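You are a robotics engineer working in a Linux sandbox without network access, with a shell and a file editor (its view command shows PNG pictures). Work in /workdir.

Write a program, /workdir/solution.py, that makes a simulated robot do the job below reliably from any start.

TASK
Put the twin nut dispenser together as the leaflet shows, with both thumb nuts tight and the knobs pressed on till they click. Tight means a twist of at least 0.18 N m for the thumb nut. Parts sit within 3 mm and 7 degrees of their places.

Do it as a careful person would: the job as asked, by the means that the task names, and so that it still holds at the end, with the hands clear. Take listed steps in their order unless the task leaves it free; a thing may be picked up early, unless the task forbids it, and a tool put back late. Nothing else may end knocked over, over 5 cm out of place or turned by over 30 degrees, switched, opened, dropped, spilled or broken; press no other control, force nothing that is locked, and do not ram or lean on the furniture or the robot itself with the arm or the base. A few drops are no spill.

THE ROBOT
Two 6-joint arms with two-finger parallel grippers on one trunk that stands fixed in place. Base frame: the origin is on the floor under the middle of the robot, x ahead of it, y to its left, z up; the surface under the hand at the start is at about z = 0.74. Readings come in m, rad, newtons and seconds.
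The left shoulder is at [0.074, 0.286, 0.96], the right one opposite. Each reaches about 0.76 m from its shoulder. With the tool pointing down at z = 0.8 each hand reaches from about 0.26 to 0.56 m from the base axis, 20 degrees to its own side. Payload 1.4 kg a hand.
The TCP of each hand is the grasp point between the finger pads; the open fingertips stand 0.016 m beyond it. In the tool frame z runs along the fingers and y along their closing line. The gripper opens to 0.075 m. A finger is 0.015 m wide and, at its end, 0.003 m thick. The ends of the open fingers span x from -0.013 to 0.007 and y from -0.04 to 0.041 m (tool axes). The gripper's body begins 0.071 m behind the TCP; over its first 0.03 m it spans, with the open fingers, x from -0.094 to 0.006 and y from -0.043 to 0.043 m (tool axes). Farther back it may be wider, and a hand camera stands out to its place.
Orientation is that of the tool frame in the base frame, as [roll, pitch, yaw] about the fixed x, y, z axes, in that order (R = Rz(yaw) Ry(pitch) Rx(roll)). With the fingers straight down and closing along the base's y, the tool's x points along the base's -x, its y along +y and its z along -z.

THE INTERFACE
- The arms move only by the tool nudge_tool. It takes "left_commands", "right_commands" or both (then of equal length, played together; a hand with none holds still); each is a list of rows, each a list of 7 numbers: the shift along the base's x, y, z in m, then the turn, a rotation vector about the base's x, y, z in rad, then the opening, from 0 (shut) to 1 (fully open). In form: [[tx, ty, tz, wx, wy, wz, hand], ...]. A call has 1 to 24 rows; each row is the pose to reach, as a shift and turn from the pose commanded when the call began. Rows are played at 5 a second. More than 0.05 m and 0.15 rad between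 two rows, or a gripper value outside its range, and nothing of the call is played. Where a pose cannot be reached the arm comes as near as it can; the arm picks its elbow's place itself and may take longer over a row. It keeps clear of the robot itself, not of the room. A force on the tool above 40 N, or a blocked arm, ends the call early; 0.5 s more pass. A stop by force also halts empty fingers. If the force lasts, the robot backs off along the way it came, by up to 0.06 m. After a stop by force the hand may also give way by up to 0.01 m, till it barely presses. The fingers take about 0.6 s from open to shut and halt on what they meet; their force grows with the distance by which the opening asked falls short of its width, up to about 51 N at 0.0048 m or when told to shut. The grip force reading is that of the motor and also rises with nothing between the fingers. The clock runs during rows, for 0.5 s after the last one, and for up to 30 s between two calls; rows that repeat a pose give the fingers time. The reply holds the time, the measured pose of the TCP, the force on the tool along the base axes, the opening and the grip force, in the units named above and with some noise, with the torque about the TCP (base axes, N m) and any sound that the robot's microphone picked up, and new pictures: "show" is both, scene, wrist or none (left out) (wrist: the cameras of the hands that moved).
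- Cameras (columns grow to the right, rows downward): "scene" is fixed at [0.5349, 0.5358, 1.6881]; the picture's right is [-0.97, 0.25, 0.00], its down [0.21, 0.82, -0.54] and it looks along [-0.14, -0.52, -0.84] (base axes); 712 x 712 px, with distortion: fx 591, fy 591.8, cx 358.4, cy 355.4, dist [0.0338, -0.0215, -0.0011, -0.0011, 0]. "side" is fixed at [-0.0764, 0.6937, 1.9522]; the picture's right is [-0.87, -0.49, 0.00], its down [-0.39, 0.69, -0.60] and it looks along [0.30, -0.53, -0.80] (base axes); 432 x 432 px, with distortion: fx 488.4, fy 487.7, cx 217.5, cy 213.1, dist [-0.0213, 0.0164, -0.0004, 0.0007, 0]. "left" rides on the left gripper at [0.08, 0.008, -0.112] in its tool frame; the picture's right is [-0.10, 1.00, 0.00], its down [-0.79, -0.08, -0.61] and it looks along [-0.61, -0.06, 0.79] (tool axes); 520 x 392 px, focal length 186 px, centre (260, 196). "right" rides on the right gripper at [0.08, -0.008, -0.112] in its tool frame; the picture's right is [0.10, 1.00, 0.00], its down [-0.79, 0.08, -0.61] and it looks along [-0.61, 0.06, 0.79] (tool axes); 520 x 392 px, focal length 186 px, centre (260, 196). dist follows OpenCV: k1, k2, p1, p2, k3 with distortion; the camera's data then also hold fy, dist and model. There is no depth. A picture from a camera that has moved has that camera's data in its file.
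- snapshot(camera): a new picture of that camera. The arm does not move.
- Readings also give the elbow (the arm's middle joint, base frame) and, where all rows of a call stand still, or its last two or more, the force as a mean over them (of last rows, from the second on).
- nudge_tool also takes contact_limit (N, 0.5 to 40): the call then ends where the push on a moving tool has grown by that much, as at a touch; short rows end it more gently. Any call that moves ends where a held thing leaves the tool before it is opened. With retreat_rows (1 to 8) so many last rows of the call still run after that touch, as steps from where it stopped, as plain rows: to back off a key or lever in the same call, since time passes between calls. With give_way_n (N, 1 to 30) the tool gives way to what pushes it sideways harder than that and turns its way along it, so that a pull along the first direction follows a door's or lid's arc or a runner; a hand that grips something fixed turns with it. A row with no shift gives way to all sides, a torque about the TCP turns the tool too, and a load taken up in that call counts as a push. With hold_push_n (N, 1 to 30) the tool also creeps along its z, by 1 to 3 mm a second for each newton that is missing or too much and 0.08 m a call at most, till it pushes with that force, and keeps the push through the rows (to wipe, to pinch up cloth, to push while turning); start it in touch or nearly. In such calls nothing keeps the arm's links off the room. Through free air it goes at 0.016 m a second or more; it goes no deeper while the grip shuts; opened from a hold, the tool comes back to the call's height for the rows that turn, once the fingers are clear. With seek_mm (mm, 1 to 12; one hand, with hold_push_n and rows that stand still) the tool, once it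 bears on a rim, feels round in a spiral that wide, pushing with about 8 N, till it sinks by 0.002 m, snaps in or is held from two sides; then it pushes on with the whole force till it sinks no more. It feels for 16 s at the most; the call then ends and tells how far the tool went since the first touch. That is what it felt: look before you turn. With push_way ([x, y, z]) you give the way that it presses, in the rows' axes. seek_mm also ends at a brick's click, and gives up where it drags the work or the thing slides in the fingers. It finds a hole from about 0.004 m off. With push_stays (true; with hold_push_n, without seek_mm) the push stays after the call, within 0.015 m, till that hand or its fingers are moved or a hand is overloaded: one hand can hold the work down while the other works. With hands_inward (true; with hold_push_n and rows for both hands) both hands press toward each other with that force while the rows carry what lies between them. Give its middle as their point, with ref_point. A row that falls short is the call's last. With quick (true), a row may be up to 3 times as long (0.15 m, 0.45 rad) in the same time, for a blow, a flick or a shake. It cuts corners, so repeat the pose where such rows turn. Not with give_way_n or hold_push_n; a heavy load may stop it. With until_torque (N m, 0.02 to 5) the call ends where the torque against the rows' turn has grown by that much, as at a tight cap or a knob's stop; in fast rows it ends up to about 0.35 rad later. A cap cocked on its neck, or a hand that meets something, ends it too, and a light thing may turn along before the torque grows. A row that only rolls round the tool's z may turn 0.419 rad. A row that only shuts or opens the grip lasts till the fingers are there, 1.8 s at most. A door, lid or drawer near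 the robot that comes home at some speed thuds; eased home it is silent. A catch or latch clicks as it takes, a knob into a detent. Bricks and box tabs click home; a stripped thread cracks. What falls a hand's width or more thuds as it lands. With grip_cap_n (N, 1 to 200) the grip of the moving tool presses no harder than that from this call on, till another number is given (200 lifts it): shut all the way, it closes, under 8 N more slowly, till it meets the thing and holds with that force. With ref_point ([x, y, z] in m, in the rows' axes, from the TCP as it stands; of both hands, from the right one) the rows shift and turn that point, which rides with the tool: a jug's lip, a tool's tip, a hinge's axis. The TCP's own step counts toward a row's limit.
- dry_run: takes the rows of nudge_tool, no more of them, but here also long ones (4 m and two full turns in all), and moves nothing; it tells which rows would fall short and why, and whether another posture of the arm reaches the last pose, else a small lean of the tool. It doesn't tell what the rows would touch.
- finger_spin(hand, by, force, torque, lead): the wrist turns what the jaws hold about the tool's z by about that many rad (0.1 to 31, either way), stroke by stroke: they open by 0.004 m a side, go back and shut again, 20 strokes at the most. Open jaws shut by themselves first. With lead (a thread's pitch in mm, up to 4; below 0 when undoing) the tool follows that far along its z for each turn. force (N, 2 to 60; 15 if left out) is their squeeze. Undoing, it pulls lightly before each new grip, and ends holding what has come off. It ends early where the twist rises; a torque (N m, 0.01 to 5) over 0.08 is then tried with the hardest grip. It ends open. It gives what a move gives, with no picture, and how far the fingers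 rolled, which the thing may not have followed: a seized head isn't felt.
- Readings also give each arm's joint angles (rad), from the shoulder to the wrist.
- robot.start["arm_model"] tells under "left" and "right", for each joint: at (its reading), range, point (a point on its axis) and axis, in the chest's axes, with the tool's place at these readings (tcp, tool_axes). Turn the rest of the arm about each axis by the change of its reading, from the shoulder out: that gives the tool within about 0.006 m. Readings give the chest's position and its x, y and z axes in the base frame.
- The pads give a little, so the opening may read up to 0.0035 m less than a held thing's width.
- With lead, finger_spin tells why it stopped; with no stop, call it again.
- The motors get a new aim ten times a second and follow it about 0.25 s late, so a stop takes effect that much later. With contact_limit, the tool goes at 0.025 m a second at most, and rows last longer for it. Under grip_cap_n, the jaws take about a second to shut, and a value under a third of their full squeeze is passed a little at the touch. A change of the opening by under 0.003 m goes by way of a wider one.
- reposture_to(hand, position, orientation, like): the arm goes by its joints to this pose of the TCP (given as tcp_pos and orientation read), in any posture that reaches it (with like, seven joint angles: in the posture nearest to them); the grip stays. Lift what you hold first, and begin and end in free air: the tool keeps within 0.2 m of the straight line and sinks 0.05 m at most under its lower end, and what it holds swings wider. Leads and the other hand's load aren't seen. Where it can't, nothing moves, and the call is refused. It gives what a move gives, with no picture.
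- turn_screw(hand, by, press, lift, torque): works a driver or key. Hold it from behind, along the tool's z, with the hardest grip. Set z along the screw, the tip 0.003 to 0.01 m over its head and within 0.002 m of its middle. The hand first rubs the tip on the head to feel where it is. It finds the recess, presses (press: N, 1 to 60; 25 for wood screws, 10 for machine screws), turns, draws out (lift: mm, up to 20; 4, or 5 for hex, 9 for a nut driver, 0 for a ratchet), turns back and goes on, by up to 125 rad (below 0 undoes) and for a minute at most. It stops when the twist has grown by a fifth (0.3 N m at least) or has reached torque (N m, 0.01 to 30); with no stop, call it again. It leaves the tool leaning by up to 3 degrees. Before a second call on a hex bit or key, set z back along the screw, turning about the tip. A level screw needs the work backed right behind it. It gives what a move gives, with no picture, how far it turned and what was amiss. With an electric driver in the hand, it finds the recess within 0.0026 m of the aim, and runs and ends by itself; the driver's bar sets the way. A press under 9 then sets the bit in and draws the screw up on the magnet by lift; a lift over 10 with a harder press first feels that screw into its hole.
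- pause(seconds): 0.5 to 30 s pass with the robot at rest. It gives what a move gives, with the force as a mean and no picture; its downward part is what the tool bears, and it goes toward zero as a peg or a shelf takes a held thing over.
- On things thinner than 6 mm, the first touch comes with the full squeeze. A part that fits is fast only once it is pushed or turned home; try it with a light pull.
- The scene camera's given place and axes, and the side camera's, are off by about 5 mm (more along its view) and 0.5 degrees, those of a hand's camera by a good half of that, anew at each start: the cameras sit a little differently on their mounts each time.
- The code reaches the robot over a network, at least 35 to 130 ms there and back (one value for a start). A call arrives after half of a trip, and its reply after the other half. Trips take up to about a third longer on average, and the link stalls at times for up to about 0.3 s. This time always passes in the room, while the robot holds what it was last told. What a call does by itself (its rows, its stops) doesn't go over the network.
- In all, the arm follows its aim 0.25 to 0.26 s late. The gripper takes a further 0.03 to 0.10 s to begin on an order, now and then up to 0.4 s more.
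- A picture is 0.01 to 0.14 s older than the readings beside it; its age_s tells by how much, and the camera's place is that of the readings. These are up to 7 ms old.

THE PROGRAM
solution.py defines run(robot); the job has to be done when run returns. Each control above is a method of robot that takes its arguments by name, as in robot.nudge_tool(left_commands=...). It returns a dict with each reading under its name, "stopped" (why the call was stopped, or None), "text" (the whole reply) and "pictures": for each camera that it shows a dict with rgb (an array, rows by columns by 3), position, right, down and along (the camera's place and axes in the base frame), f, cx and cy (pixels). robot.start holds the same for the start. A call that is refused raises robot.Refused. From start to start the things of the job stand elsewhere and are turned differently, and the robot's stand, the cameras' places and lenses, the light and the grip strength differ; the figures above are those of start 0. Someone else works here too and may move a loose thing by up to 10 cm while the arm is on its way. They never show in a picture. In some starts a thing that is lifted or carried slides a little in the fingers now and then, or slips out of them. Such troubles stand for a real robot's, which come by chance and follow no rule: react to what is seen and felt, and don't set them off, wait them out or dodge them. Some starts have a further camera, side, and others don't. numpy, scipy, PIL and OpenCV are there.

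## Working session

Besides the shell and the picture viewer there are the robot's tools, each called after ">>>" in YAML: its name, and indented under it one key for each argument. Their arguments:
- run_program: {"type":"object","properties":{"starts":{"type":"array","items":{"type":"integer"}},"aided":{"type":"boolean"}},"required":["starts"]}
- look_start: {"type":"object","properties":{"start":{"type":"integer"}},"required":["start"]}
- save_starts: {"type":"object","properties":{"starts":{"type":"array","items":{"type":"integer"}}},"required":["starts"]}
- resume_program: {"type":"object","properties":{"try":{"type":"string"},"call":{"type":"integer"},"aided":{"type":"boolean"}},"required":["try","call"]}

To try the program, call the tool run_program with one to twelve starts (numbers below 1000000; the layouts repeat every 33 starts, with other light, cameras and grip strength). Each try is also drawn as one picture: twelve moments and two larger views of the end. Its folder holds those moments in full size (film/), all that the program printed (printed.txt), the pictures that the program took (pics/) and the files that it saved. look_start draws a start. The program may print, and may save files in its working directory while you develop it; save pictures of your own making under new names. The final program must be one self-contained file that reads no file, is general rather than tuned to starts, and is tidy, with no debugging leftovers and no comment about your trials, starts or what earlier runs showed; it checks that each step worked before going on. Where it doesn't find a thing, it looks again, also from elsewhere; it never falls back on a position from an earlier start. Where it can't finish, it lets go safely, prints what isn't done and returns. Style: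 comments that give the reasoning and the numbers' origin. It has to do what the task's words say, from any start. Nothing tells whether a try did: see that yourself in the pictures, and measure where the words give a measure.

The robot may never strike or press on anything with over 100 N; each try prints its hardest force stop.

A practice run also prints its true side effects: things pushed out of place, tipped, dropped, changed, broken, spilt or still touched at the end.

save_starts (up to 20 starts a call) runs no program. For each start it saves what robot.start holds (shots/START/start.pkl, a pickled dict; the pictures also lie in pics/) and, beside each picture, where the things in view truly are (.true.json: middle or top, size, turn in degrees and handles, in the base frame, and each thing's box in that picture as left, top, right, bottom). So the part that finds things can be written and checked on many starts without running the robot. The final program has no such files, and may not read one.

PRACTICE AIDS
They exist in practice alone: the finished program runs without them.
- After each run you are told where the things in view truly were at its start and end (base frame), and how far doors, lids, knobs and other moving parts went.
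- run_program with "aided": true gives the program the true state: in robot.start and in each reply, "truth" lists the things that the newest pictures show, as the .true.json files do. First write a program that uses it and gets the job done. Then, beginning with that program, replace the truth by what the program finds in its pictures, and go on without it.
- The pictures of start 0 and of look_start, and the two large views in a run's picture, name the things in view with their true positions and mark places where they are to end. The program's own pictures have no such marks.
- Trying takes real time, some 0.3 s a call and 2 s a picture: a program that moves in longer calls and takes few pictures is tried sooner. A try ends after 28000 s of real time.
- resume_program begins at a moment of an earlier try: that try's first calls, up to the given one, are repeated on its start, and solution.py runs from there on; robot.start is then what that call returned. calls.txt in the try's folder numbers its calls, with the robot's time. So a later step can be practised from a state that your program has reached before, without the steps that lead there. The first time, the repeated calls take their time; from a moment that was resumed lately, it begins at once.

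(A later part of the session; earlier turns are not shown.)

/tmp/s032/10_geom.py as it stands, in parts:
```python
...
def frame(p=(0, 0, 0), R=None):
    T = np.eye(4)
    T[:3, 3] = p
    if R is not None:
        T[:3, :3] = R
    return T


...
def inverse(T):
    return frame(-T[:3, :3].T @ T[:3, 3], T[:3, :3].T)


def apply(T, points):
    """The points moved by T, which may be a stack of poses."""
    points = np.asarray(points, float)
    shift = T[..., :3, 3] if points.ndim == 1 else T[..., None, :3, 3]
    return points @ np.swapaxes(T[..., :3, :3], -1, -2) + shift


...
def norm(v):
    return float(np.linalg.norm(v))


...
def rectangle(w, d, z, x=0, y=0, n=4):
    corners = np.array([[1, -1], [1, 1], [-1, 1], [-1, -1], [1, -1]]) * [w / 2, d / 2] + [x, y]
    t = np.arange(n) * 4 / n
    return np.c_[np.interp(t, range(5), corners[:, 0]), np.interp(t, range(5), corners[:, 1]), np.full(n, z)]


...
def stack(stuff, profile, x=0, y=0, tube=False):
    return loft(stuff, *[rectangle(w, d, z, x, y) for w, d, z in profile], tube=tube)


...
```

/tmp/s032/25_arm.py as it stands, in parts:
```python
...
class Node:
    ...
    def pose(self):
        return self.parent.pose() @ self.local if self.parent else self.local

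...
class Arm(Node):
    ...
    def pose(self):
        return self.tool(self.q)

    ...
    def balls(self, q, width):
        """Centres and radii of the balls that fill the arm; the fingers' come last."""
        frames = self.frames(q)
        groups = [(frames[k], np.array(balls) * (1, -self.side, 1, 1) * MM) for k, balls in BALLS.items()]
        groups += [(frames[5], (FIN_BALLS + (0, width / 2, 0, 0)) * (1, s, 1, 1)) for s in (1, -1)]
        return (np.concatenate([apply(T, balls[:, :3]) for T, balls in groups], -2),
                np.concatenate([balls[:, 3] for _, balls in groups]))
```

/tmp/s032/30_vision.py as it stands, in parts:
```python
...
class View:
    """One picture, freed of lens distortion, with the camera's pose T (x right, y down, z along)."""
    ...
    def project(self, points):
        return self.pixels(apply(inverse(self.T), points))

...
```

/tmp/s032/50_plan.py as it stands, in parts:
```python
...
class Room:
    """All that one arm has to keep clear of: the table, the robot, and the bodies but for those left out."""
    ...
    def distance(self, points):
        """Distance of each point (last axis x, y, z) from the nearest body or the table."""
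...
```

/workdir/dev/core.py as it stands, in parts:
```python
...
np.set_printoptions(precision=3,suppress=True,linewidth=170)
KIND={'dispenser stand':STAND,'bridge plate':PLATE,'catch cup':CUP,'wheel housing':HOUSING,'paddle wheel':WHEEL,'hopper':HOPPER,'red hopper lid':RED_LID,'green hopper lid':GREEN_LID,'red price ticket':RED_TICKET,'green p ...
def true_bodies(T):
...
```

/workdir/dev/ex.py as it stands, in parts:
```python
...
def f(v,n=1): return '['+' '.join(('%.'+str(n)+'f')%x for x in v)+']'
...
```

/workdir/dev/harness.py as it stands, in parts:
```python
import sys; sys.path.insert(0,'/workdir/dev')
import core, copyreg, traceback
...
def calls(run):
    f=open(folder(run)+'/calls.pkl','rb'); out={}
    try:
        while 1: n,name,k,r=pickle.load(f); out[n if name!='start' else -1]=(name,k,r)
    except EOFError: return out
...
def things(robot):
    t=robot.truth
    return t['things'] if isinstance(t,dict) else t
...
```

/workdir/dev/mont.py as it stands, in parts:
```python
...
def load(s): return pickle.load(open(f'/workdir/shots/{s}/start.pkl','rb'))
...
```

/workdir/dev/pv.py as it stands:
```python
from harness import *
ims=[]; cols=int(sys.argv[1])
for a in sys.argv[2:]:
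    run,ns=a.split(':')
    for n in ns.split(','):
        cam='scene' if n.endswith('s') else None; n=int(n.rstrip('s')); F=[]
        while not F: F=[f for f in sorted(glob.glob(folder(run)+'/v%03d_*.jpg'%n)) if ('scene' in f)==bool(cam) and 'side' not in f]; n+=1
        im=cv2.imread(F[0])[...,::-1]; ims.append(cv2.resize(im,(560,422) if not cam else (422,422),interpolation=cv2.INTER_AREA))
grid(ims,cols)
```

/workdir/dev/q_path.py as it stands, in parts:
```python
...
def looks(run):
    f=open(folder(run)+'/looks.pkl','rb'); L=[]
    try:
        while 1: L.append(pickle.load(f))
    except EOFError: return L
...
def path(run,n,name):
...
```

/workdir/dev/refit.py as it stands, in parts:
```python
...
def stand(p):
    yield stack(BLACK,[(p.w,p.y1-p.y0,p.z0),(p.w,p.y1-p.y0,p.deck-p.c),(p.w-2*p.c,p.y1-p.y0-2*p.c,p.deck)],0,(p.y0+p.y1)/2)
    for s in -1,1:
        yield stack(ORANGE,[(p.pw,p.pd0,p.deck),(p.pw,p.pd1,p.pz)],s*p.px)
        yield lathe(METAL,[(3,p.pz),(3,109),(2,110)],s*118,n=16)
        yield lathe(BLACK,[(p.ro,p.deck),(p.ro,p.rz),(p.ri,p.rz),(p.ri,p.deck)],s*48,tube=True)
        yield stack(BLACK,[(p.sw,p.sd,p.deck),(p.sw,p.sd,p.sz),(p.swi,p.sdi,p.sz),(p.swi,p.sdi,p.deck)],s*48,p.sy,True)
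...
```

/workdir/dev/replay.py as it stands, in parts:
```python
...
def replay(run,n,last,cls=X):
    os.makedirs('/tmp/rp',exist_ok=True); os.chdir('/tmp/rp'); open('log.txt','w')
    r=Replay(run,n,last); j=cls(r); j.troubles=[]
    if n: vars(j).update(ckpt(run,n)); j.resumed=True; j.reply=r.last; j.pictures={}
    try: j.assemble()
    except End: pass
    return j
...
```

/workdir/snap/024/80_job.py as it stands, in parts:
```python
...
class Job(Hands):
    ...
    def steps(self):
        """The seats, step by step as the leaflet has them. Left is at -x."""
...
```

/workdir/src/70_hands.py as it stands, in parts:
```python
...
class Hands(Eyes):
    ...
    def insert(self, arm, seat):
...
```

View /workdir/v/a.png

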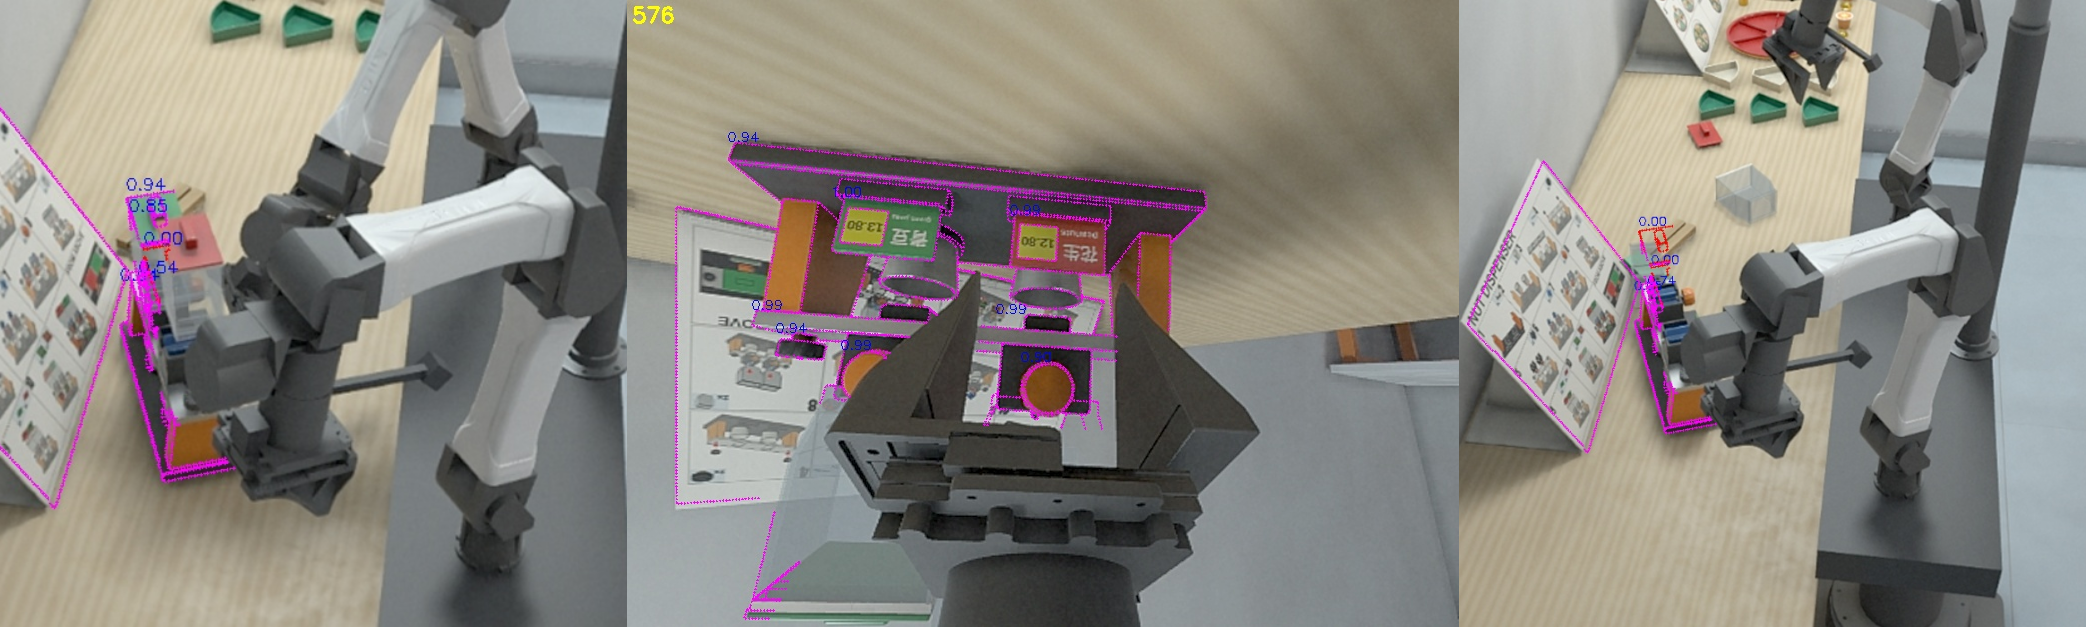

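```bash
cd /workdir/dev; cat > /tmp/d7.py <<'EOF'
import sys; sys.path.insert(0,'/workdir/dev')
from replay import *
class Y(X):
    def send(s,c,o,**k):
        super().send(c,o,**k); a=list(c)[0]; w=s.world
        T=[t for t in things(s.robot) if t['name'] in('hopper','red hopper lid')]
        room=Room(w,a,[b for b in w.bodies if b.kind not in (HOPPER,)+tuple(LIDS)],other_arm=False)
        cen,rad=a.balls(a.q[None],a.width); d=room.distance(cen)[0]-rad; k=d.argmin()
        print(s.robot.n,f(a.pose()[:3,3],3),'%.1f'%(d[k]*1e3),k,f(apply(inverse(a.pose()),cen[0,k])*1e3,0),f(apply(inverse(w.stand.pose()),cen[0,k])*1e3,0),[(t['name'][:3],t['centre'],t['tilt']) for t in T if t['centre'][1]>0] if s.reply.get('pictures') else '')
replay('039_216',547,576,Y)
EOF
SRC=/workdir/snap/038 python3 /tmp/d7.py 2>&1 | cut -c1-190
```

```text
548 [0.480 -0.363 0.827] 71.6 41 [5 38 14] [338 -53 73] [('hop', [0.417, 0.059, 0.924], 0), ('red', [0.417, 0.06, 0.984], 0)]
549 [0.479 -0.365 0.809] 53.5 41 [5 38 14] [339 -56 55] 
550 [0.482 -0.363 0.789] 33.6 65 [5 -38 14] [390 -107 35] 
551 [0.482 -0.365 0.789] 33.9 65 [5 -38 14] [392 -109 36] 
552 [0.478 -0.363 0.787] 31.8 65 [5 -38 14] [389 -111 34] 
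553 [0.477 -0.362 0.786] 30.6 65 [5 -28 14] [380 -105 32] 
554 [0.476 -0.363 0.821] 65.6 65 [5 -28 14] [380 -106 67] [('hop', [0.417, 0.059, 0.924], 0), ('red', [0.417, 0.06, 0.984], 0)]
555 [0.347 0.021 0.821] 9.0 15 [-78 -28 -87] [-19 -60 198] [('hop', [0.417, 0.06, 0.924], 0), ('red', [0.418, 0.06, 0.984], 0)]
556 [0.347 0.025 0.814] 9.5 45 [-74 -42 -66] [-8 -51 172] 
557 [0.350 0.025 0.812] 7.3 45 [-73 -42 -66] [-8 -48 170] 
558 [0.348 0.024 0.810] 8.5 45 [-74 -42 -66] [-8 -50 168] 
560 [0.348 0.023 0.808] 8.8 15 [-78 -28 -87] [-20 -60 185] 
561 [0.348 0.023 0.808] 9.0 13 [-78 28 -87] [-75 -59 186] 
562 [0.348 0.023 0.802] 8.4 13 [-78 28 -87] [-75 -59 179] 
563 [0.347 0.023 0.801] 8.3 13 [-78 28 -87] [-75 -59 178] 
564 [0.346 0.024 0.801] 9.7 15 [-78 -28 -87] [-21 -61 178] 
565 [0.348 0.021 0.801] 8.7 13 [-78 28 -87] [-74 -59 178] 
566 [0.349 0.021 0.801] 7.8 13 [-78 28 -87] [-74 -58 177] 
567 [0.347 0.021 0.813] 9.2 15 [-78 -28 -87] [-18 -60 190] [('hop', [0.417, 0.06, 0.924], 0), ('red', [0.417, 0.06, 0.984], 0)]
568 [0.347 0.023 0.809] 8.6 15 [-78 -28 -87] [-21 -60 186] 
570 [0.348 0.023 0.807] 8.7 15 [-78 -28 -87] [-21 -60 184] 
571 [0.347 0.022 0.802] 8.6 15 [-78 -28 -87] [-21 -60 179] 
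572 [0.347 0.023 0.801] 8.4 15 [-78 -28 -87] [-21 -60 178] 
573 [0.346 0.024 0.800] 8.7 15 [-78 -28 -87] [-22 -60 177] 
574 [0.348 0.022 0.794] 8.7 15 [-78 -28 -87] [-20 -60 171] [('hop', [0.419, 0.06, 0.924], 1), ('red', [0.419, 0.061, 0.984], 1)]
575 [0.348 0.023 0.794] 8.2 15 [-78 -28 -87] [-21 -60 171] 
576 [0.329 0.011 0.829] 27.4 15 [-78 -28 -87] [-17 -78 206] [('hop', [0.403, 0.047, 0.956], 1), ('red', [0.403, 0.048, 1.016], 1)]
```

```bash
cd /workdir/dev; cat > /tmp/d7.py <<'EOF'
import sys; sys.path.insert(0,'/workdir/dev')
from replay import *
class Y(X):
    def send(s,c,o,**k):
        super().send(c,o,**k); a=list(c)[0]; w=s.world
        if s.robot.n not in (555,567,573,574,575): return
        S=inverse(w.stand.pose())@a.pose()
        P={'body':[(-94,y,-71) for y in(-43,43)],'root':[(-85,sg*(a.width*500+y),-66) for sg in(-1,1) for y in (3.5,26.5)],'mid':[(-63,sg*(a.width*500+y),-50) for sg in(-1,1) for y in (3,24)]}
        print(s.robot.n,'z axis',f(S[:3,2],2),'y axis',f(S[:3,1],2),'w',a.width,a.squeeze)
        for k,v in P.items(): print('   ',k,*[f(apply(S,np.array(p)*1e-3)*1e3,0) for p in v])
j=replay('039_216',547,576,Y)
for s in j.steps[6]+j.steps[5]: print(s.kind.name,f((inverse(j.world.stand.pose())@s.body.pose())[:3,3]*1e3))
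print(calls('039_216')[576][2]['text'][-700:])
EOF
SRC=/workdir/snap/038 python3 /tmp/d7.py 2>&1 | cut -c1-190; grep -n "def hopper_solids" -A16 ../src/20_parts.py | cut -d- -f2-; ls /workdir/runs/039_start216/pics | tail -12
```

```text
555 z axis [0.00 0.62 -0.78] y axis [-1.00 0.00 -0.00] w 0.0536 11.3
    body [-4 -38 196] [-90 -37 195]
    root [-17 -41 186] [6 -42 186] [-77 -41 186] [-100 -41 186]
    mid [-17 -49 160] [4 -49 160] [-77 -48 160] [-98 -48 160]
567 z axis [0.01 0.63 -0.78] y axis [-1.00 0.01 -0.00] w 0.0536 10.6
    body [-3 -38 188] [-89 -37 188]
    root [-16 -42 178] [7 -42 178] [-76 -41 178] [-99 -41 178]
    mid [-16 -49 152] [5 -49 152] [-76 -48 152] [-97 -48 152]
573 z axis [0.00 0.62 -0.78] y axis [-1.00 0.00 -0.00] w 0.0536 11.7
    body [-7 -38 174] [-93 -37 174]
    root [-20 -41 165] [3 -41 165] [-81 -41 165] [-104 -41 165]
    mid [-20 -49 139] [1 -49 139] [-80 -49 139] [-101 -49 139]
574 z axis [-0.00 0.64 -0.77] y axis [-1.00 -0.01 0.00] w 0.0536 11.4
    body [-5 -38 168] [-91 -38 168]
    root [-18 -41 159] [5 -41 159] [-78 -42 159] [-101 -42 159]
    mid [-18 -48 132] [3 -48 132] [-78 -48 133] [-99 -49 133]
575 z axis [-0.00 0.64 -0.77] y axis [-1.00 -0.01 -0.00] w 0.0679 12.9
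    body [-6 -37 169] [-92 -37 169]
    root [-11 -41 160] [12 -41 160] [-86 -41 160] [-109 -41 160]
    mid [-12 -48 133] [9 -47 133] [-86 -48 133] [-107 -48 133]
hopper [-48.5 -1.6 129.9]
hopper [48.3 -0.9 130.2]
knob [-48.5 -30.2 124.3]
knob [48.6 -29.9 124.2]
3.129, 0.119, -2.533]
left_wrist_force: [0.3, 0.6, 0.2]
left_moment: [-0.02, -0.01, 0.0]
left_width: 0.0254
left_grasp_force: 0.0
left_joint angles: [-0.604, -0.169, 0.0, 1.684, 1.508, 1.583, 0.005]
left_elbow: [0.0403, 0.2861, 1.2199]
right_tcp_pos: [0.3427, 0.0226, 0.8285]
right_orientation: [-3.115, 0.653, -2.735]
right_wrist_force: [2.5, 2.9, -2.0]
right_moment: [-0.01, 0.07, 0.07]
right_width: 0.0677
right_grasp_force: 11.4
right_joint angles: [0.939, 0.429, 0.0, 2.021, 0.12, 1.908, 0.44]
right_elbow: [0.137, -0.195, 1.2]
right joints allow a turn about the tool's z of: [1.571, -2.618]
chest position: [0.0001, -0.0, 0.9602]
chest axes: [[1.0, 0.0, 0.0], [0.0, 1.0, 0.0], [0.0, 0.0, 1.0]]
50:def hopper_solids():
    yield stack(CLEAR, [(64.8, 54.2, 0), (64.8, 54.2, 7.3), (85.5, 55.3, 39.4), (85.5, 55.3, 103.8)])
    yield stack(WHITE, [(85.8, 55.4, 103.8), (85.8, 55.4, 108.1), (85, 54.6, 108.1), (85, 54.6, 103.8)], tube=True)


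def lid_solids(colour):
    yield stack(colour, [(74, 43.6, 0), (78.2, 47.8, 2), (78.2, 47.8, 8.5), (87.5, 56.7, 8.5), (87.5, 56.7, 11.8),
                         (35, 12.8, 11.8), (35, 12.8, 26.7), (33.4, 11.2, 27.7)])


def ticket_solids(colour):
    yield block(colour, -27.1, 27.1, -1.7, 1.7, 0, 42)
    yield block(YELLOW, 1.2, 23.7, -1.75, 0, 15.5, 37.2)


def leaflet_solids():
    """An A3 sheet that leans back by 30 degrees, and the foot that it stands on."""
608_right.json
608_right.png
610_right.json
610_right.png
615_right.json
615_right.png
617_right.json
617_right.png
617_scene.json
617_scene.png
626_scene.json
626_scene.png
```

```bash
cd /workdir/runs/039_start216/pics; python3 - <<'EOF'
import cv2,numpy as np
z=lambda im,k:cv2.resize(im,None,fx=k,fy=k,interpolation=cv2.INTER_CUBIC)
a=z(cv2.imread('615_right.png')[130:392,60:460],2); b=z(cv2.imread('617_right.png')[130:392,60:460],2)
s=cv2.imread('617_scene.png'); c=z(s[240:414,280:440],3)[:524]; c=cv2.resize(c,(480,524))
cv2.imwrite('/workdir/v/a.png',np.hstack([a,b,c]))
EOF
```

```text
(no output)
```

View /workdir/v/a.png

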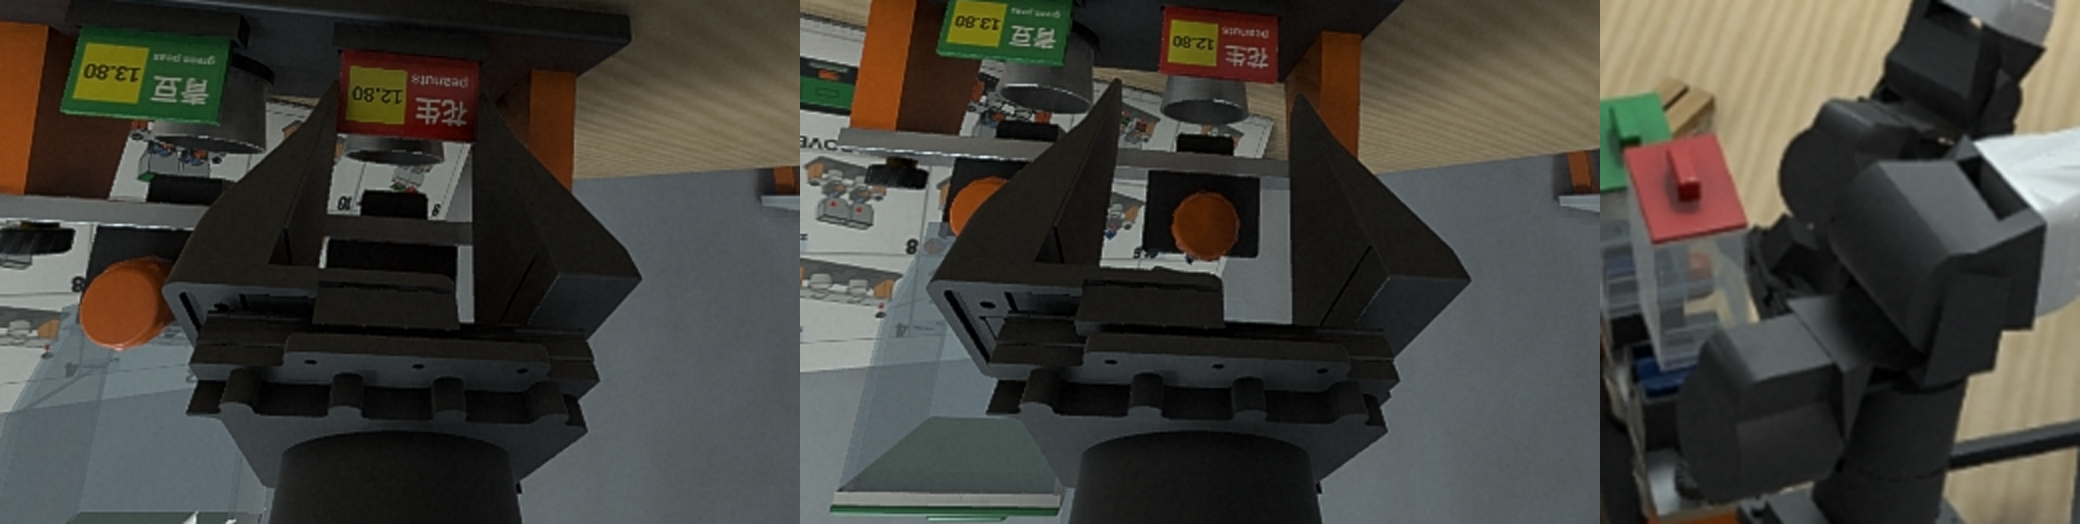

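```bash
cd /workdir; cat > solution.py <<'EOF'
import numpy as np, pickle
from scipy.spatial.transform import Rotation
def run(robot):
    cam=np.array(robot.start['pictures']['scene']['position']); out=[]
    for p,sg in(((0.45,0.32,1.28),1),((0.45,0.32,1.28),-1)):
        p=np.array(p); y=p-np.array([0.04,0,0])-cam; y*=sg/np.linalg.norm(y); z=np.array([1.,0,0]); z-=y*(y@z); z/=np.linalg.norm(z); R=np.c_[np.cross(y,z),y,z]
        try: r=robot.reposture_to(hand='left',position=p.tolist(),orientation=Rotation.from_matrix(R).as_euler('xyz').tolist())
        except Exception as e: print(e); continue
        r=robot.pause(seconds=1); s=robot.snapshot(camera='scene'); out.append((r['left_tcp_pos'],r['left_orientation'],r['left_width'],dict(s['pictures']['scene'])))
    pickle.dump(out,open('o.pkl','wb'))
EOF
```

```text
(no output)
```

>>> run_program:
  starts: [0]
  aided: true

```text
start 0: the program ran to its end; ended at 7 s after 6 calls; force stops 0; side effects: none; picture: runs/040_start0/film.png
truly, at the start (base frame, m): dispenser stand middle [0.503, -0.05, 0.795], turned -90.0 degrees; bridge plate middle [0.352, 0.053, 0.745], turned -76.0 degrees; catch cup middle [0.571, 0.201, 0.761], turned 22.0 degrees; wheel housing middle [0.323, 0.237, 0.771], turned -164.0 degrees; paddle wheel middle [0.468, 0.261, 0.758], turned -100.0 degrees; hopper middle [0.578, 0.295, 0.794], turned 157.0 degrees; red hopper lid middle [0.43, 0.375, 0.754], turned 30.0 degrees; red price ticket middle [0.574, -0.439, 0.769], turned -95.0 degrees; catch cup middle [0.272, -0.442, 0.761], turned -170.0 degrees; wheel housing middle [0.458, -0.24, 0.771], turned 22.0 degrees; paddle wheel middle [0.485, -0.34, 0.758], turned -117.0 degrees; hopper middle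 [0.421, -0.564, 0.794], turned 69.0 degrees; green hopper lid middle [0.396, -0.452, 0.754], turned 27.0 degrees; green price ticket middle [0.581, -0.353, 0.769], turned -95.0 degrees; thumb nut middle [0.343, 0.319, 0.748], turned -62.0 degrees; wheel knob middle [0.605, 0.097, 0.749], turned 66.0 degrees
truly, at the end (base frame, m): dispenser stand middle [0.503, -0.05, 0.795], turned -90.0 degrees; bridge plate middle [0.352, 0.053, 0.745], turned -76.0 degrees; catch cup middle [0.571, 0.201, 0.761], turned 22.0 degrees; wheel housing middle [0.323, 0.237, 0.771], turned -164.0 degrees; paddle wheel middle [0.468, 0.261, 0.758], turned -100.0 degrees; hopper middle [0.578, 0.295, 0.794], turned 157.0 degrees; red hopper lid middle [0.43, 0.375, 0.754], turned 30.0 degrees; red price ticket middle [0.574, -0.439, 0.769], turned -95.0 degrees; catch cup middle [0.272, -0.442, 0.761], turned -170.0 degrees; wheel housing middle [0.458, -0.24, 0.771], turned 22.0 degrees; paddle wheel middle [0.485, -0.34, 0.758], turned -117.0 degrees; hopper middle [0.421, -0.564, 0.794], turned 69.0 degrees; green hopper lid middle [0.396, -0.452, 0.754], turned 27.0 degrees; green price ticket middle [0.581, -0.353, 0.769], turned -95.0 degrees; thumb nut middle [0.343, 0.319, 0.748], turned -62.0 degrees; wheel knob middle [0.605, 0.097, 0.749], turned 66.0 degrees
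```

```bash
cd /workdir/dev; cat > /tmp/d8.py <<'EOF'
import sys; sys.path.insert(0,'/workdir/dev')
from harness import *
O=pickle.load(open('/workdir/runs/040_start0/o.pkl','rb')); ims=[]
for p,o,w,pic in O:
    v=View(pic); T=frame(p,Rotation.from_euler('xyz',o).as_matrix())
    # rectify onto the tool's x-z plane at the nearer finger's inner face
    sg=-np.sign(T[:3,1]@(T[:3,3]-v.T[:3,3]))
    z,x=np.meshgrid(np.arange(-190,40,.3),np.arange(-130,40,.3))
    P=apply(T,np.stack([x,np.full_like(x,sg*45),z],-1).reshape(-1,3)*1e-3); uv=v.project(P).reshape(*x.shape,2).astype(np.float32)
    im=cv2.remap(pic['rgb'],uv[...,0],uv[...,1],cv2.INTER_CUBIC); im=(255*(im/255.)**.55).astype(np.uint8).copy()
    px=lambda z,x:(int((z+190)/.3),int((x+130)/.3))
    pts=[px(a,b) for a,b,_,_ in FIN]+[px(14.4,6.2),px(-66,6.2)]
    cv2.polylines(im,[np.array(pts)],True,(255,0,0),1); cv2.rectangle(im,px(-101,-94),px(-71,6),(0,255,0),1)
    ims.append(im)
cv2.imwrite('/workdir/v/a.png',np.hstack(ims)[...,::-1])
EOF
python3 /tmp/d8.py
```

```text
(no output)
```

View /workdir/v/a.png

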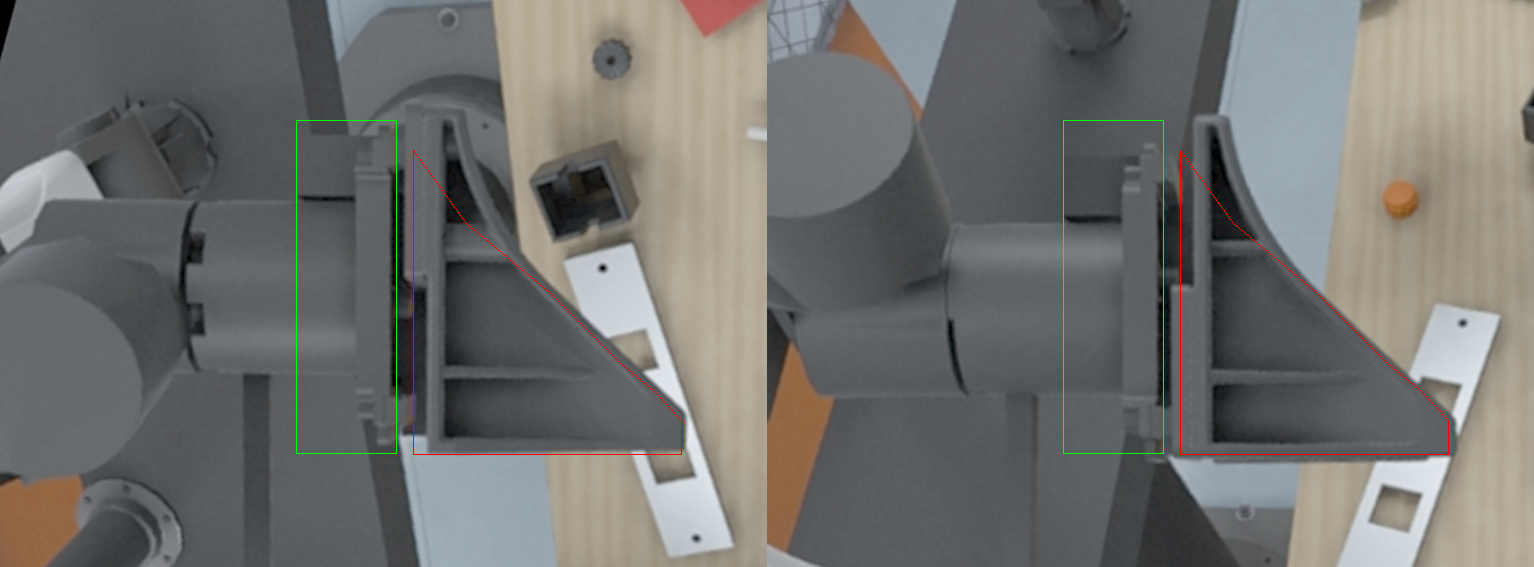

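```bash
cd /workdir/dev; python3 - <<'EOF'
import pickle,numpy as np
f=open('/workdir/runs/039_start231/looks.pkl','rb')
for k in range(20):
    n,cam,T,A,B=pickle.load(f); print(n,cam,[(np.round(p[:2,3],3).tolist(),None if q is None else round(float(q),2)) for nm,p,h,q in B if 'nut' in nm], [np.round(p[:2,3],2).tolist() for nm,p,h,q in B if 'hous' in nm])
EOF
python3 pv.py 3 039_231:1s,3,4,5,9,129
```

```text
0 scene [] []
0 side [] [[0.45, -0.24]]
0 left [([0.575, -0.222], None)] [[0.45, -0.24]]
0 right [([0.576, -0.221], 1.0)] [[0.45, -0.24]]
1 scene [([0.576, -0.222], 1.0)] [[0.45, -0.24]]
2 side [([0.577, -0.222], 0.96), ([0.442, -0.221], None)] [[0.45, -0.24]]
3 left [([0.577, -0.222], None), ([0.442, -0.221], None)] [[0.45, -0.24], [0.31, 0.24]]
3 right [([0.577, -0.222], None), ([0.442, -0.221], None)] [[0.45, -0.24], [0.31, 0.24]]
4 left [([0.577, -0.222], None), ([0.442, -0.221], None)] [[0.45, -0.24], [0.31, 0.24]]
4 right [([0.577, -0.222], 1.0), ([0.442, -0.221], None)] [[0.45, -0.24], [0.31, 0.24]]
5 left [([0.577, -0.222], None), ([0.442, -0.221], None)] [[0.45, -0.24], [0.31, 0.24]]
5 right [([0.577, -0.222], None), ([0.442, -0.221], None)] [[0.45, -0.24], [0.31, 0.24]]
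6 left [([0.577, -0.222], None), ([0.442, -0.221], None)] [[0.45, -0.24], [0.31, 0.24]]
6 right [([0.578, -0.222], 1.0), ([0.442, -0.221], None)] [[0.45, -0.24], [0.31, 0.24]]
7 left [([0.578, -0.222], None), ([0.442, -0.221], None)] [[0.45, -0.24], [0.31, 0.24]]
7 right [([0.578, -0.222], 1.0), ([0.442, -0.221], None)] [[0.45, -0.24], [0.31, 0.24]]
9 right [([0.578, -0.222], 1.0), ([0.442, -0.221], 0.32)] [[0.45, -0.24], [0.31, 0.24]]
10 right [([0.578, -0.222], 1.0), ([0.442, -0.221], None)] [[0.45, -0.24], [0.31, 0.24]]
11 right [([0.578, -0.222], None), ([0.442, -0.221], None)] [[0.45, -0.24], [0.31, 0.24]]
16 right [([0.578, -0.222], None), ([0.442, -0.221], None)] [[0.45, -0.24], [0.31, 0.24]]
```

View /workdir/v/a.png

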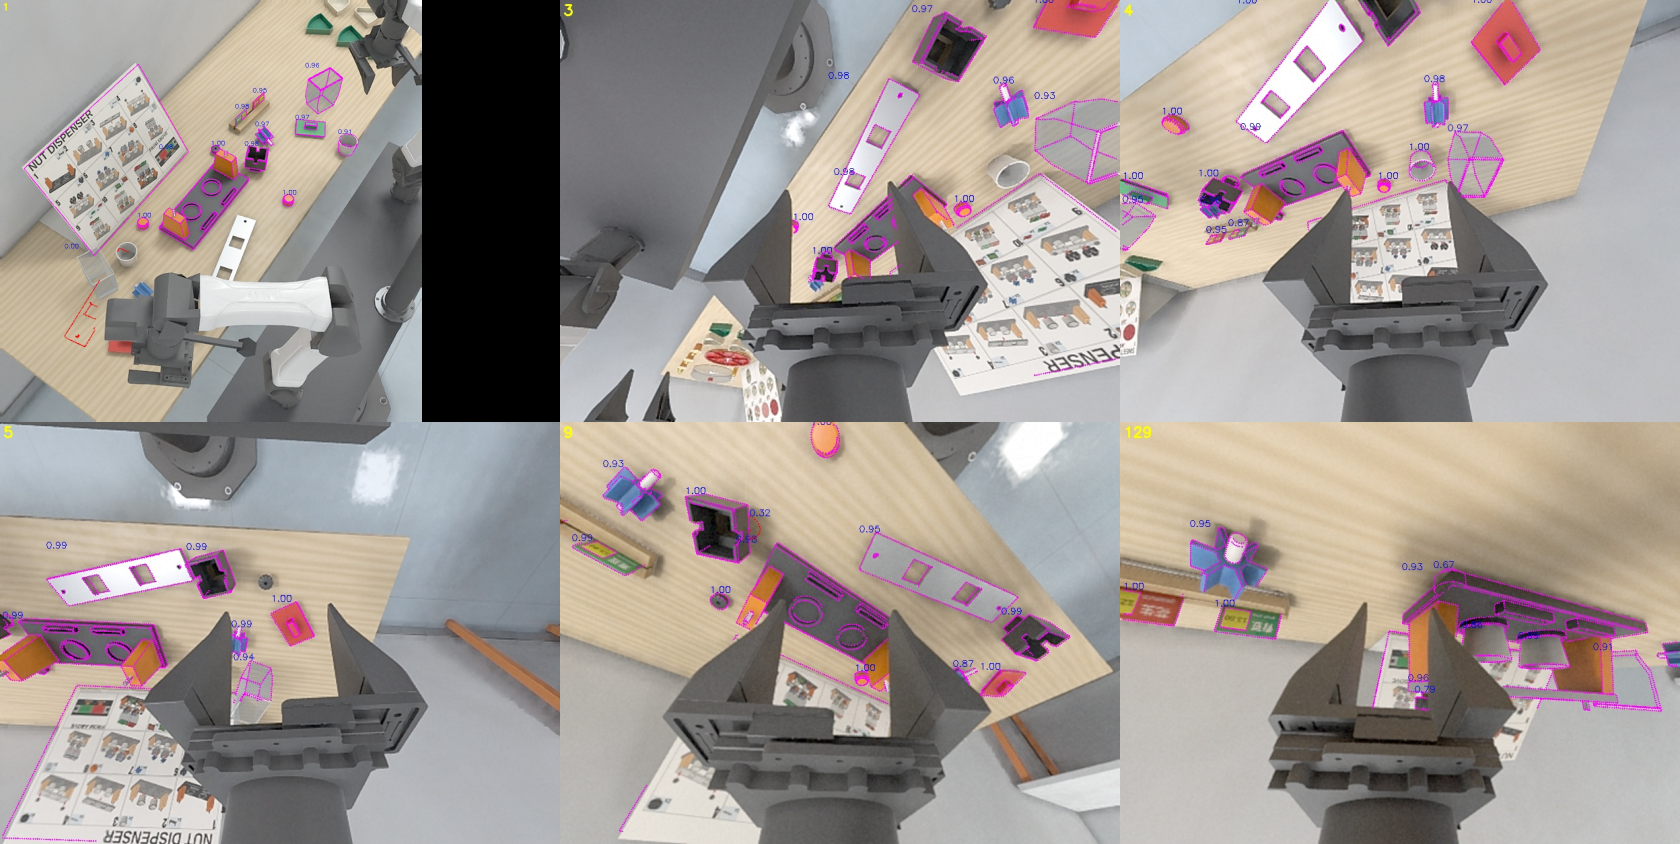

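```bash
cd /workdir/dev; cat > /tmp/d9.py <<'EOF'
import pickle,numpy as np,glob
for d in sorted(glob.glob('/workdir/runs/03[79]_start*')):
    f=open(d+'/looks.pkl','rb'); last=None
    try:
        while 1: last=pickle.load(f)
    except EOFError: pass
    n,cam,T,A,B=last
    print(d[-12:],cam,' '.join('%s:%s'%(nm.split()[-1][:3],'--' if q is None else '%2.0f'%(q*99)) for nm,p,h,q in B if nm.split()[-1] not in('leaflet','rack','wheel')))
EOF
python3 /tmp/d9.py; sed -n '/^class Kind/,/^def /p' ../src/20_parts.py; grep -n "^STAND" -A5 ../src/20_parts.py | cut -d- -f2-
```

```text
037_start166 scene sta:99 pla:89 lid:84 lid:97 hou:22 hou:52 hop:72 hop:73 cup:-- cup:-- kno:92 kno:96 nut:89 nut:-- tic:89 tic:94
037_start170 scene sta:-- pla:63 lid:99 lid:97 hou:65 hou:63 hop:70 hop:60 cup:-- cup:-- kno:90 kno:99 nut:99 nut:99 tic:90 tic:--
037_start172 scene sta:97 pla:94 lid:99 lid:83 hou:62 hou: 4 hop:67 hop:69 cup:-- cup:-- kno:70 kno: 0 nut:87 nut:-- tic:59 tic:--
037_start173 scene 
037_start177 scene sta:95 pla:93 lid:99 lid:97 hou:19 hou:78 hop:74 hop:-- cup:-- cup:-- kno:79 kno:19 nut:69 nut:-- tic:38 tic:23
037_start180 scene sta:92 pla:70 lid:98 lid:99 hou:68 hou:58 hop:68 hop:78 cup:78 cup:92 kno:97 kno:99 nut:96 nut:88 tic:88 tic:84
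037_start183 scene sta:98 pla:91 lid:99 lid:99 hou:99 hou:98 hop:92 hop:94 cup:99 cup:99 kno:99 kno:99 nut:99 nut:20 tic:92 tic:--
037_start184 scene sta:97 pla:86 lid:99 lid:79 hou:76 hou:68 hop:-- hop:84 cup:98 cup:97 kno:98 kno:99 nut:86 nut:99 tic:-- tic:34
037_start185 scene sta:97 pla:88 lid:99 lid:90 hou:28 hou:51 hop:73 hop:78 cup:94 cup:99 kno:50 kno: 0 nut:86 nut: 0 tic:75 tic:--
037_start194 scene sta:93 pla:87 lid:99 lid:95 hou:28 hou:69 hop:56 hop:59 cup:99 cup:99 kno:41 kno:95 nut:86 nut:-- tic:89 tic:95
037_start195 scene sta:33 pla:44 lid:98 lid:99 hou:-- hou:99 hop:87 hop:-- cup:39 cup:24 kno:-- kno:99 nut:-- nut:16 tic:99 tic:97
037_start197 scene sta:-- pla:-- lid:99 lid:99 hou:73 hou:-- hop:-- hop:77 cup:-- cup:-- kno:-- kno:-- nut:-- nut:98 tic:-- tic:--
039_start200 scene sta:-- pla:-- lid:99 lid:99 hou:-- hou:61 hop:-- hop:74 cup:-- cup:-- kno:99 kno:-- nut:-- nut:94 tic:-- tic:--
039_start201 scene sta:96 pla:88 lid:92 lid:58 hou: 4 hou:44 hop:63 hop:68 cup:-- cup:-- kno:29 kno:-- nut:95 nut:-- tic:53 tic:--
039_start202 scene sta:98 pla:47 lid:97 lid:97 hou:40 hou:59 hop:72 hop:76 cup:94 cup:99 kno:89 kno:99 nut:72 nut:92 tic:91 tic:96
039_start206 scene sta:94 pla:-- lid:99 lid:70 hou:78 hou:19 hop:64 hop:-- cup:-- cup:-- kno:82 kno:92 nut:72 nut:-- tic:28 tic:63
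039_start207 scene sta:95 pla:92 lid:77 lid:99 hou:58 hou: 6 hop:75 hop:60 cup:-- cup:-- kno:58 kno:-- nut:-- nut:70 tic:12 tic:64
039_start208 scene sta:92 pla:65 lid:99 lid:98 hou:77 hou: 0 hop:78 hop:-- cup:-- cup:-- kno:75 kno:88 nut:87 nut:-- tic:98 tic:72
039_start211 scene sta:90 pla:84 lid:97 lid:97 hou:67 hou:54 hop:73 hop:-- cup:99 cup:-- kno:95 kno:-- nut:96 nut:-- tic:-- tic:75
039_start212 scene sta:-- pla:-- lid:97 lid:93 hou:-- hou:51 hop:64 hop:82 cup:-- cup:-- kno:-- kno:91 nut:76 nut:-- tic:-- tic:--
039_start215 scene sta:96 pla:95 lid:86 lid:99 hou:78 hou:32 hop:72 hop:-- cup:-- cup:-- kno:60 kno:75 nut:64 nut:-- tic:31 tic:82
039_start216 scene sta:94 pla:-- lid: 0 lid: 0 hou:-- hou:74 hop:-- hop:-- cup:-- cup:-- kno:-- kno:-- nut:-- nut:-- tic:-- tic:--
039_start217 scene sta:95 pla:91 lid:99 lid:96 hou:54 hou:68 hop:74 hop:79 cup:-- cup:-- kno:82 kno:97 nut:80 nut: 6 tic:87 tic:81
039_start231 scene sta:20 pla:30 lid:-- lid:96 hou:95 hou:-- hop:95 hop:93 cup: 9 cup:12 kno:99 kno:99 nut: 0 nut:-- tic:97 tic:97
class Kind:
    """A part's shape, and the boxes (x0, x1, y0, y1, z0, z1) that the robot keeps clear of.

    period is the turn about z after which it looks the same (0: it is round); rest is the height of its origin
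    where it is laid out."""

    def __init__(self, name, solids, boxes=None, period=360, rest=0):
        self.name, self.solids, self.period, self.rest = name, list(solids), period * DEG, rest * MM
        self.mesh = Mesh(*self.solids)
        self.boxes = np.array(boxes).reshape(-1, 3, 2) * MM if boxes else np.c_[self.mesh.low, self.mesh.high][None]
        self.middle = (self.mesh.low + self.mesh.high) / 2
        self.radius = norm(self.mesh.high - self.mesh.low) / 2
        self.specks, self.speck_stuff = self.mesh.specks(48)


STAND = Kind("stand", stand_solids(), [
    (-135, 135, -68, 45, 0, 16), (-78, 78, -63, 28, 16, 26), (107, 129, -36, 36, 16, 52), (-129, -107, -36, 36, 16, 52),
    (107, 129, -31, 31, 52, 88), (-129, -107, -31, 31, 52, 88), (115, 121, -3, 3, 88, 110), (-121, -115, -3, 3, 88, 110)])
PLATE = Kind("bridge plate", plate_solids(), period=180)
CUP = Kind("cup", [lathe(WHITE, [(22, 0), (22.4, 8), (27.25, 41.6), (24.7, 41.6), (20, 4)], n=32)], period=0)
NUT = Kind("thumb nut", [lathe(BLACK, [(12.8, 5.4), (12.8, 15.4), (3.2, 15.9), (3.2, 5.4)], tube=True),
                         lathe(WOOD, [(6.9, 0), (6.9, 5.4)], n=16)], period=0)
HOUSING = Kind("housing", housing_solids(), [
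    (-15, 15, -15, 15, 0, 23), (-29, 29, -24, 24, 23, 40), (-29, -25, -24, 24, 40, 63), (25, 29, -24, 24, 40, 63),
    (-29, 29, -24, -20, 40, 63), (-29, 29, 20, 24, 40, 63)], 180)
WHEEL = Kind("paddle wheel", wheel_solids(), [(-20, 20, -19, 19, -18, 18), (-4, 4, -45, 27, -4, 4)], rest=17.8)
KNOB = Kind("knob", [lathe(ORANGE, [(15, 0), (15, 12.1), (13.3, 12.6), (13.3, 17.1), (12.6, 18)])], period=0)
HOPPER = Kind("hopper", hopper_solids(),
              [(-33, 33, -28, 28, 0, 10), (-38, 38, -28, 28, 10, 24), (-43, 43, -28, 28, 24, 108)], 180)
LID_BOXES = [(-38, 38, -23, 23, 0, 8), (-44, 44, -28.5, 28.5, 8, 12), (-17, 17, -6, 6, 12, 27)]
RED_LID = Kind("red lid", lid_solids(RED), LID_BOXES, 180)
GREEN_LID = Kind("green lid", lid_solids(GREEN), LID_BOXES, 180)
RED_TICKET = Kind("red ticket", ticket_solids(RED))
GREEN_TICKET = Kind("green ticket", ticket_solids(GREEN))
RACK = Kind("ticket rack", [block(VAGUE, -77, 77, -18, -3, 0, 18), block(VAGUE, -77, 77, 3, 18, 0, 18)])
LEAFLET = Kind("leaflet", leaflet_solids(), [(-210, 210, 0.577 * z, 190, z, z + 26) for z in range(0, 260, 26)])
TICKETS, LIDS = (RED_TICKET, GREEN_TICKET), (RED_LID, GREEN_LID)


def lying(kind, tip, spin=0):
87:STAND = Kind("stand", stand_solids(), [
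    (-135, 135, -68, 45, 0, 16), (-78, 78, -63, 28, 16, 26), (107, 129, -36, 36, 16, 52), (-129, -107, -36, 36, 16, 52),
    (107, 129, -31, 31, 52, 88), (-129, -107, -31, 31, 52, 88), (115, 121, -3, 3, 88, 110), (-121, -115, -3, 3, 88, 110)])
PLATE = Kind("bridge plate", plate_solids(), period=180)
CUP = Kind("cup", [lathe(WHITE, [(22, 0), (22.4, 8), (27.25, 41.6), (24.7, 41.6), (20, 4)], n=32)], period=0)
NUT = Kind("thumb nut", [lathe(BLACK, [(12.8, 5.4), (12.8, 15.4), (3.2, 15.9), (3.2, 5.4)], tube=True),
```

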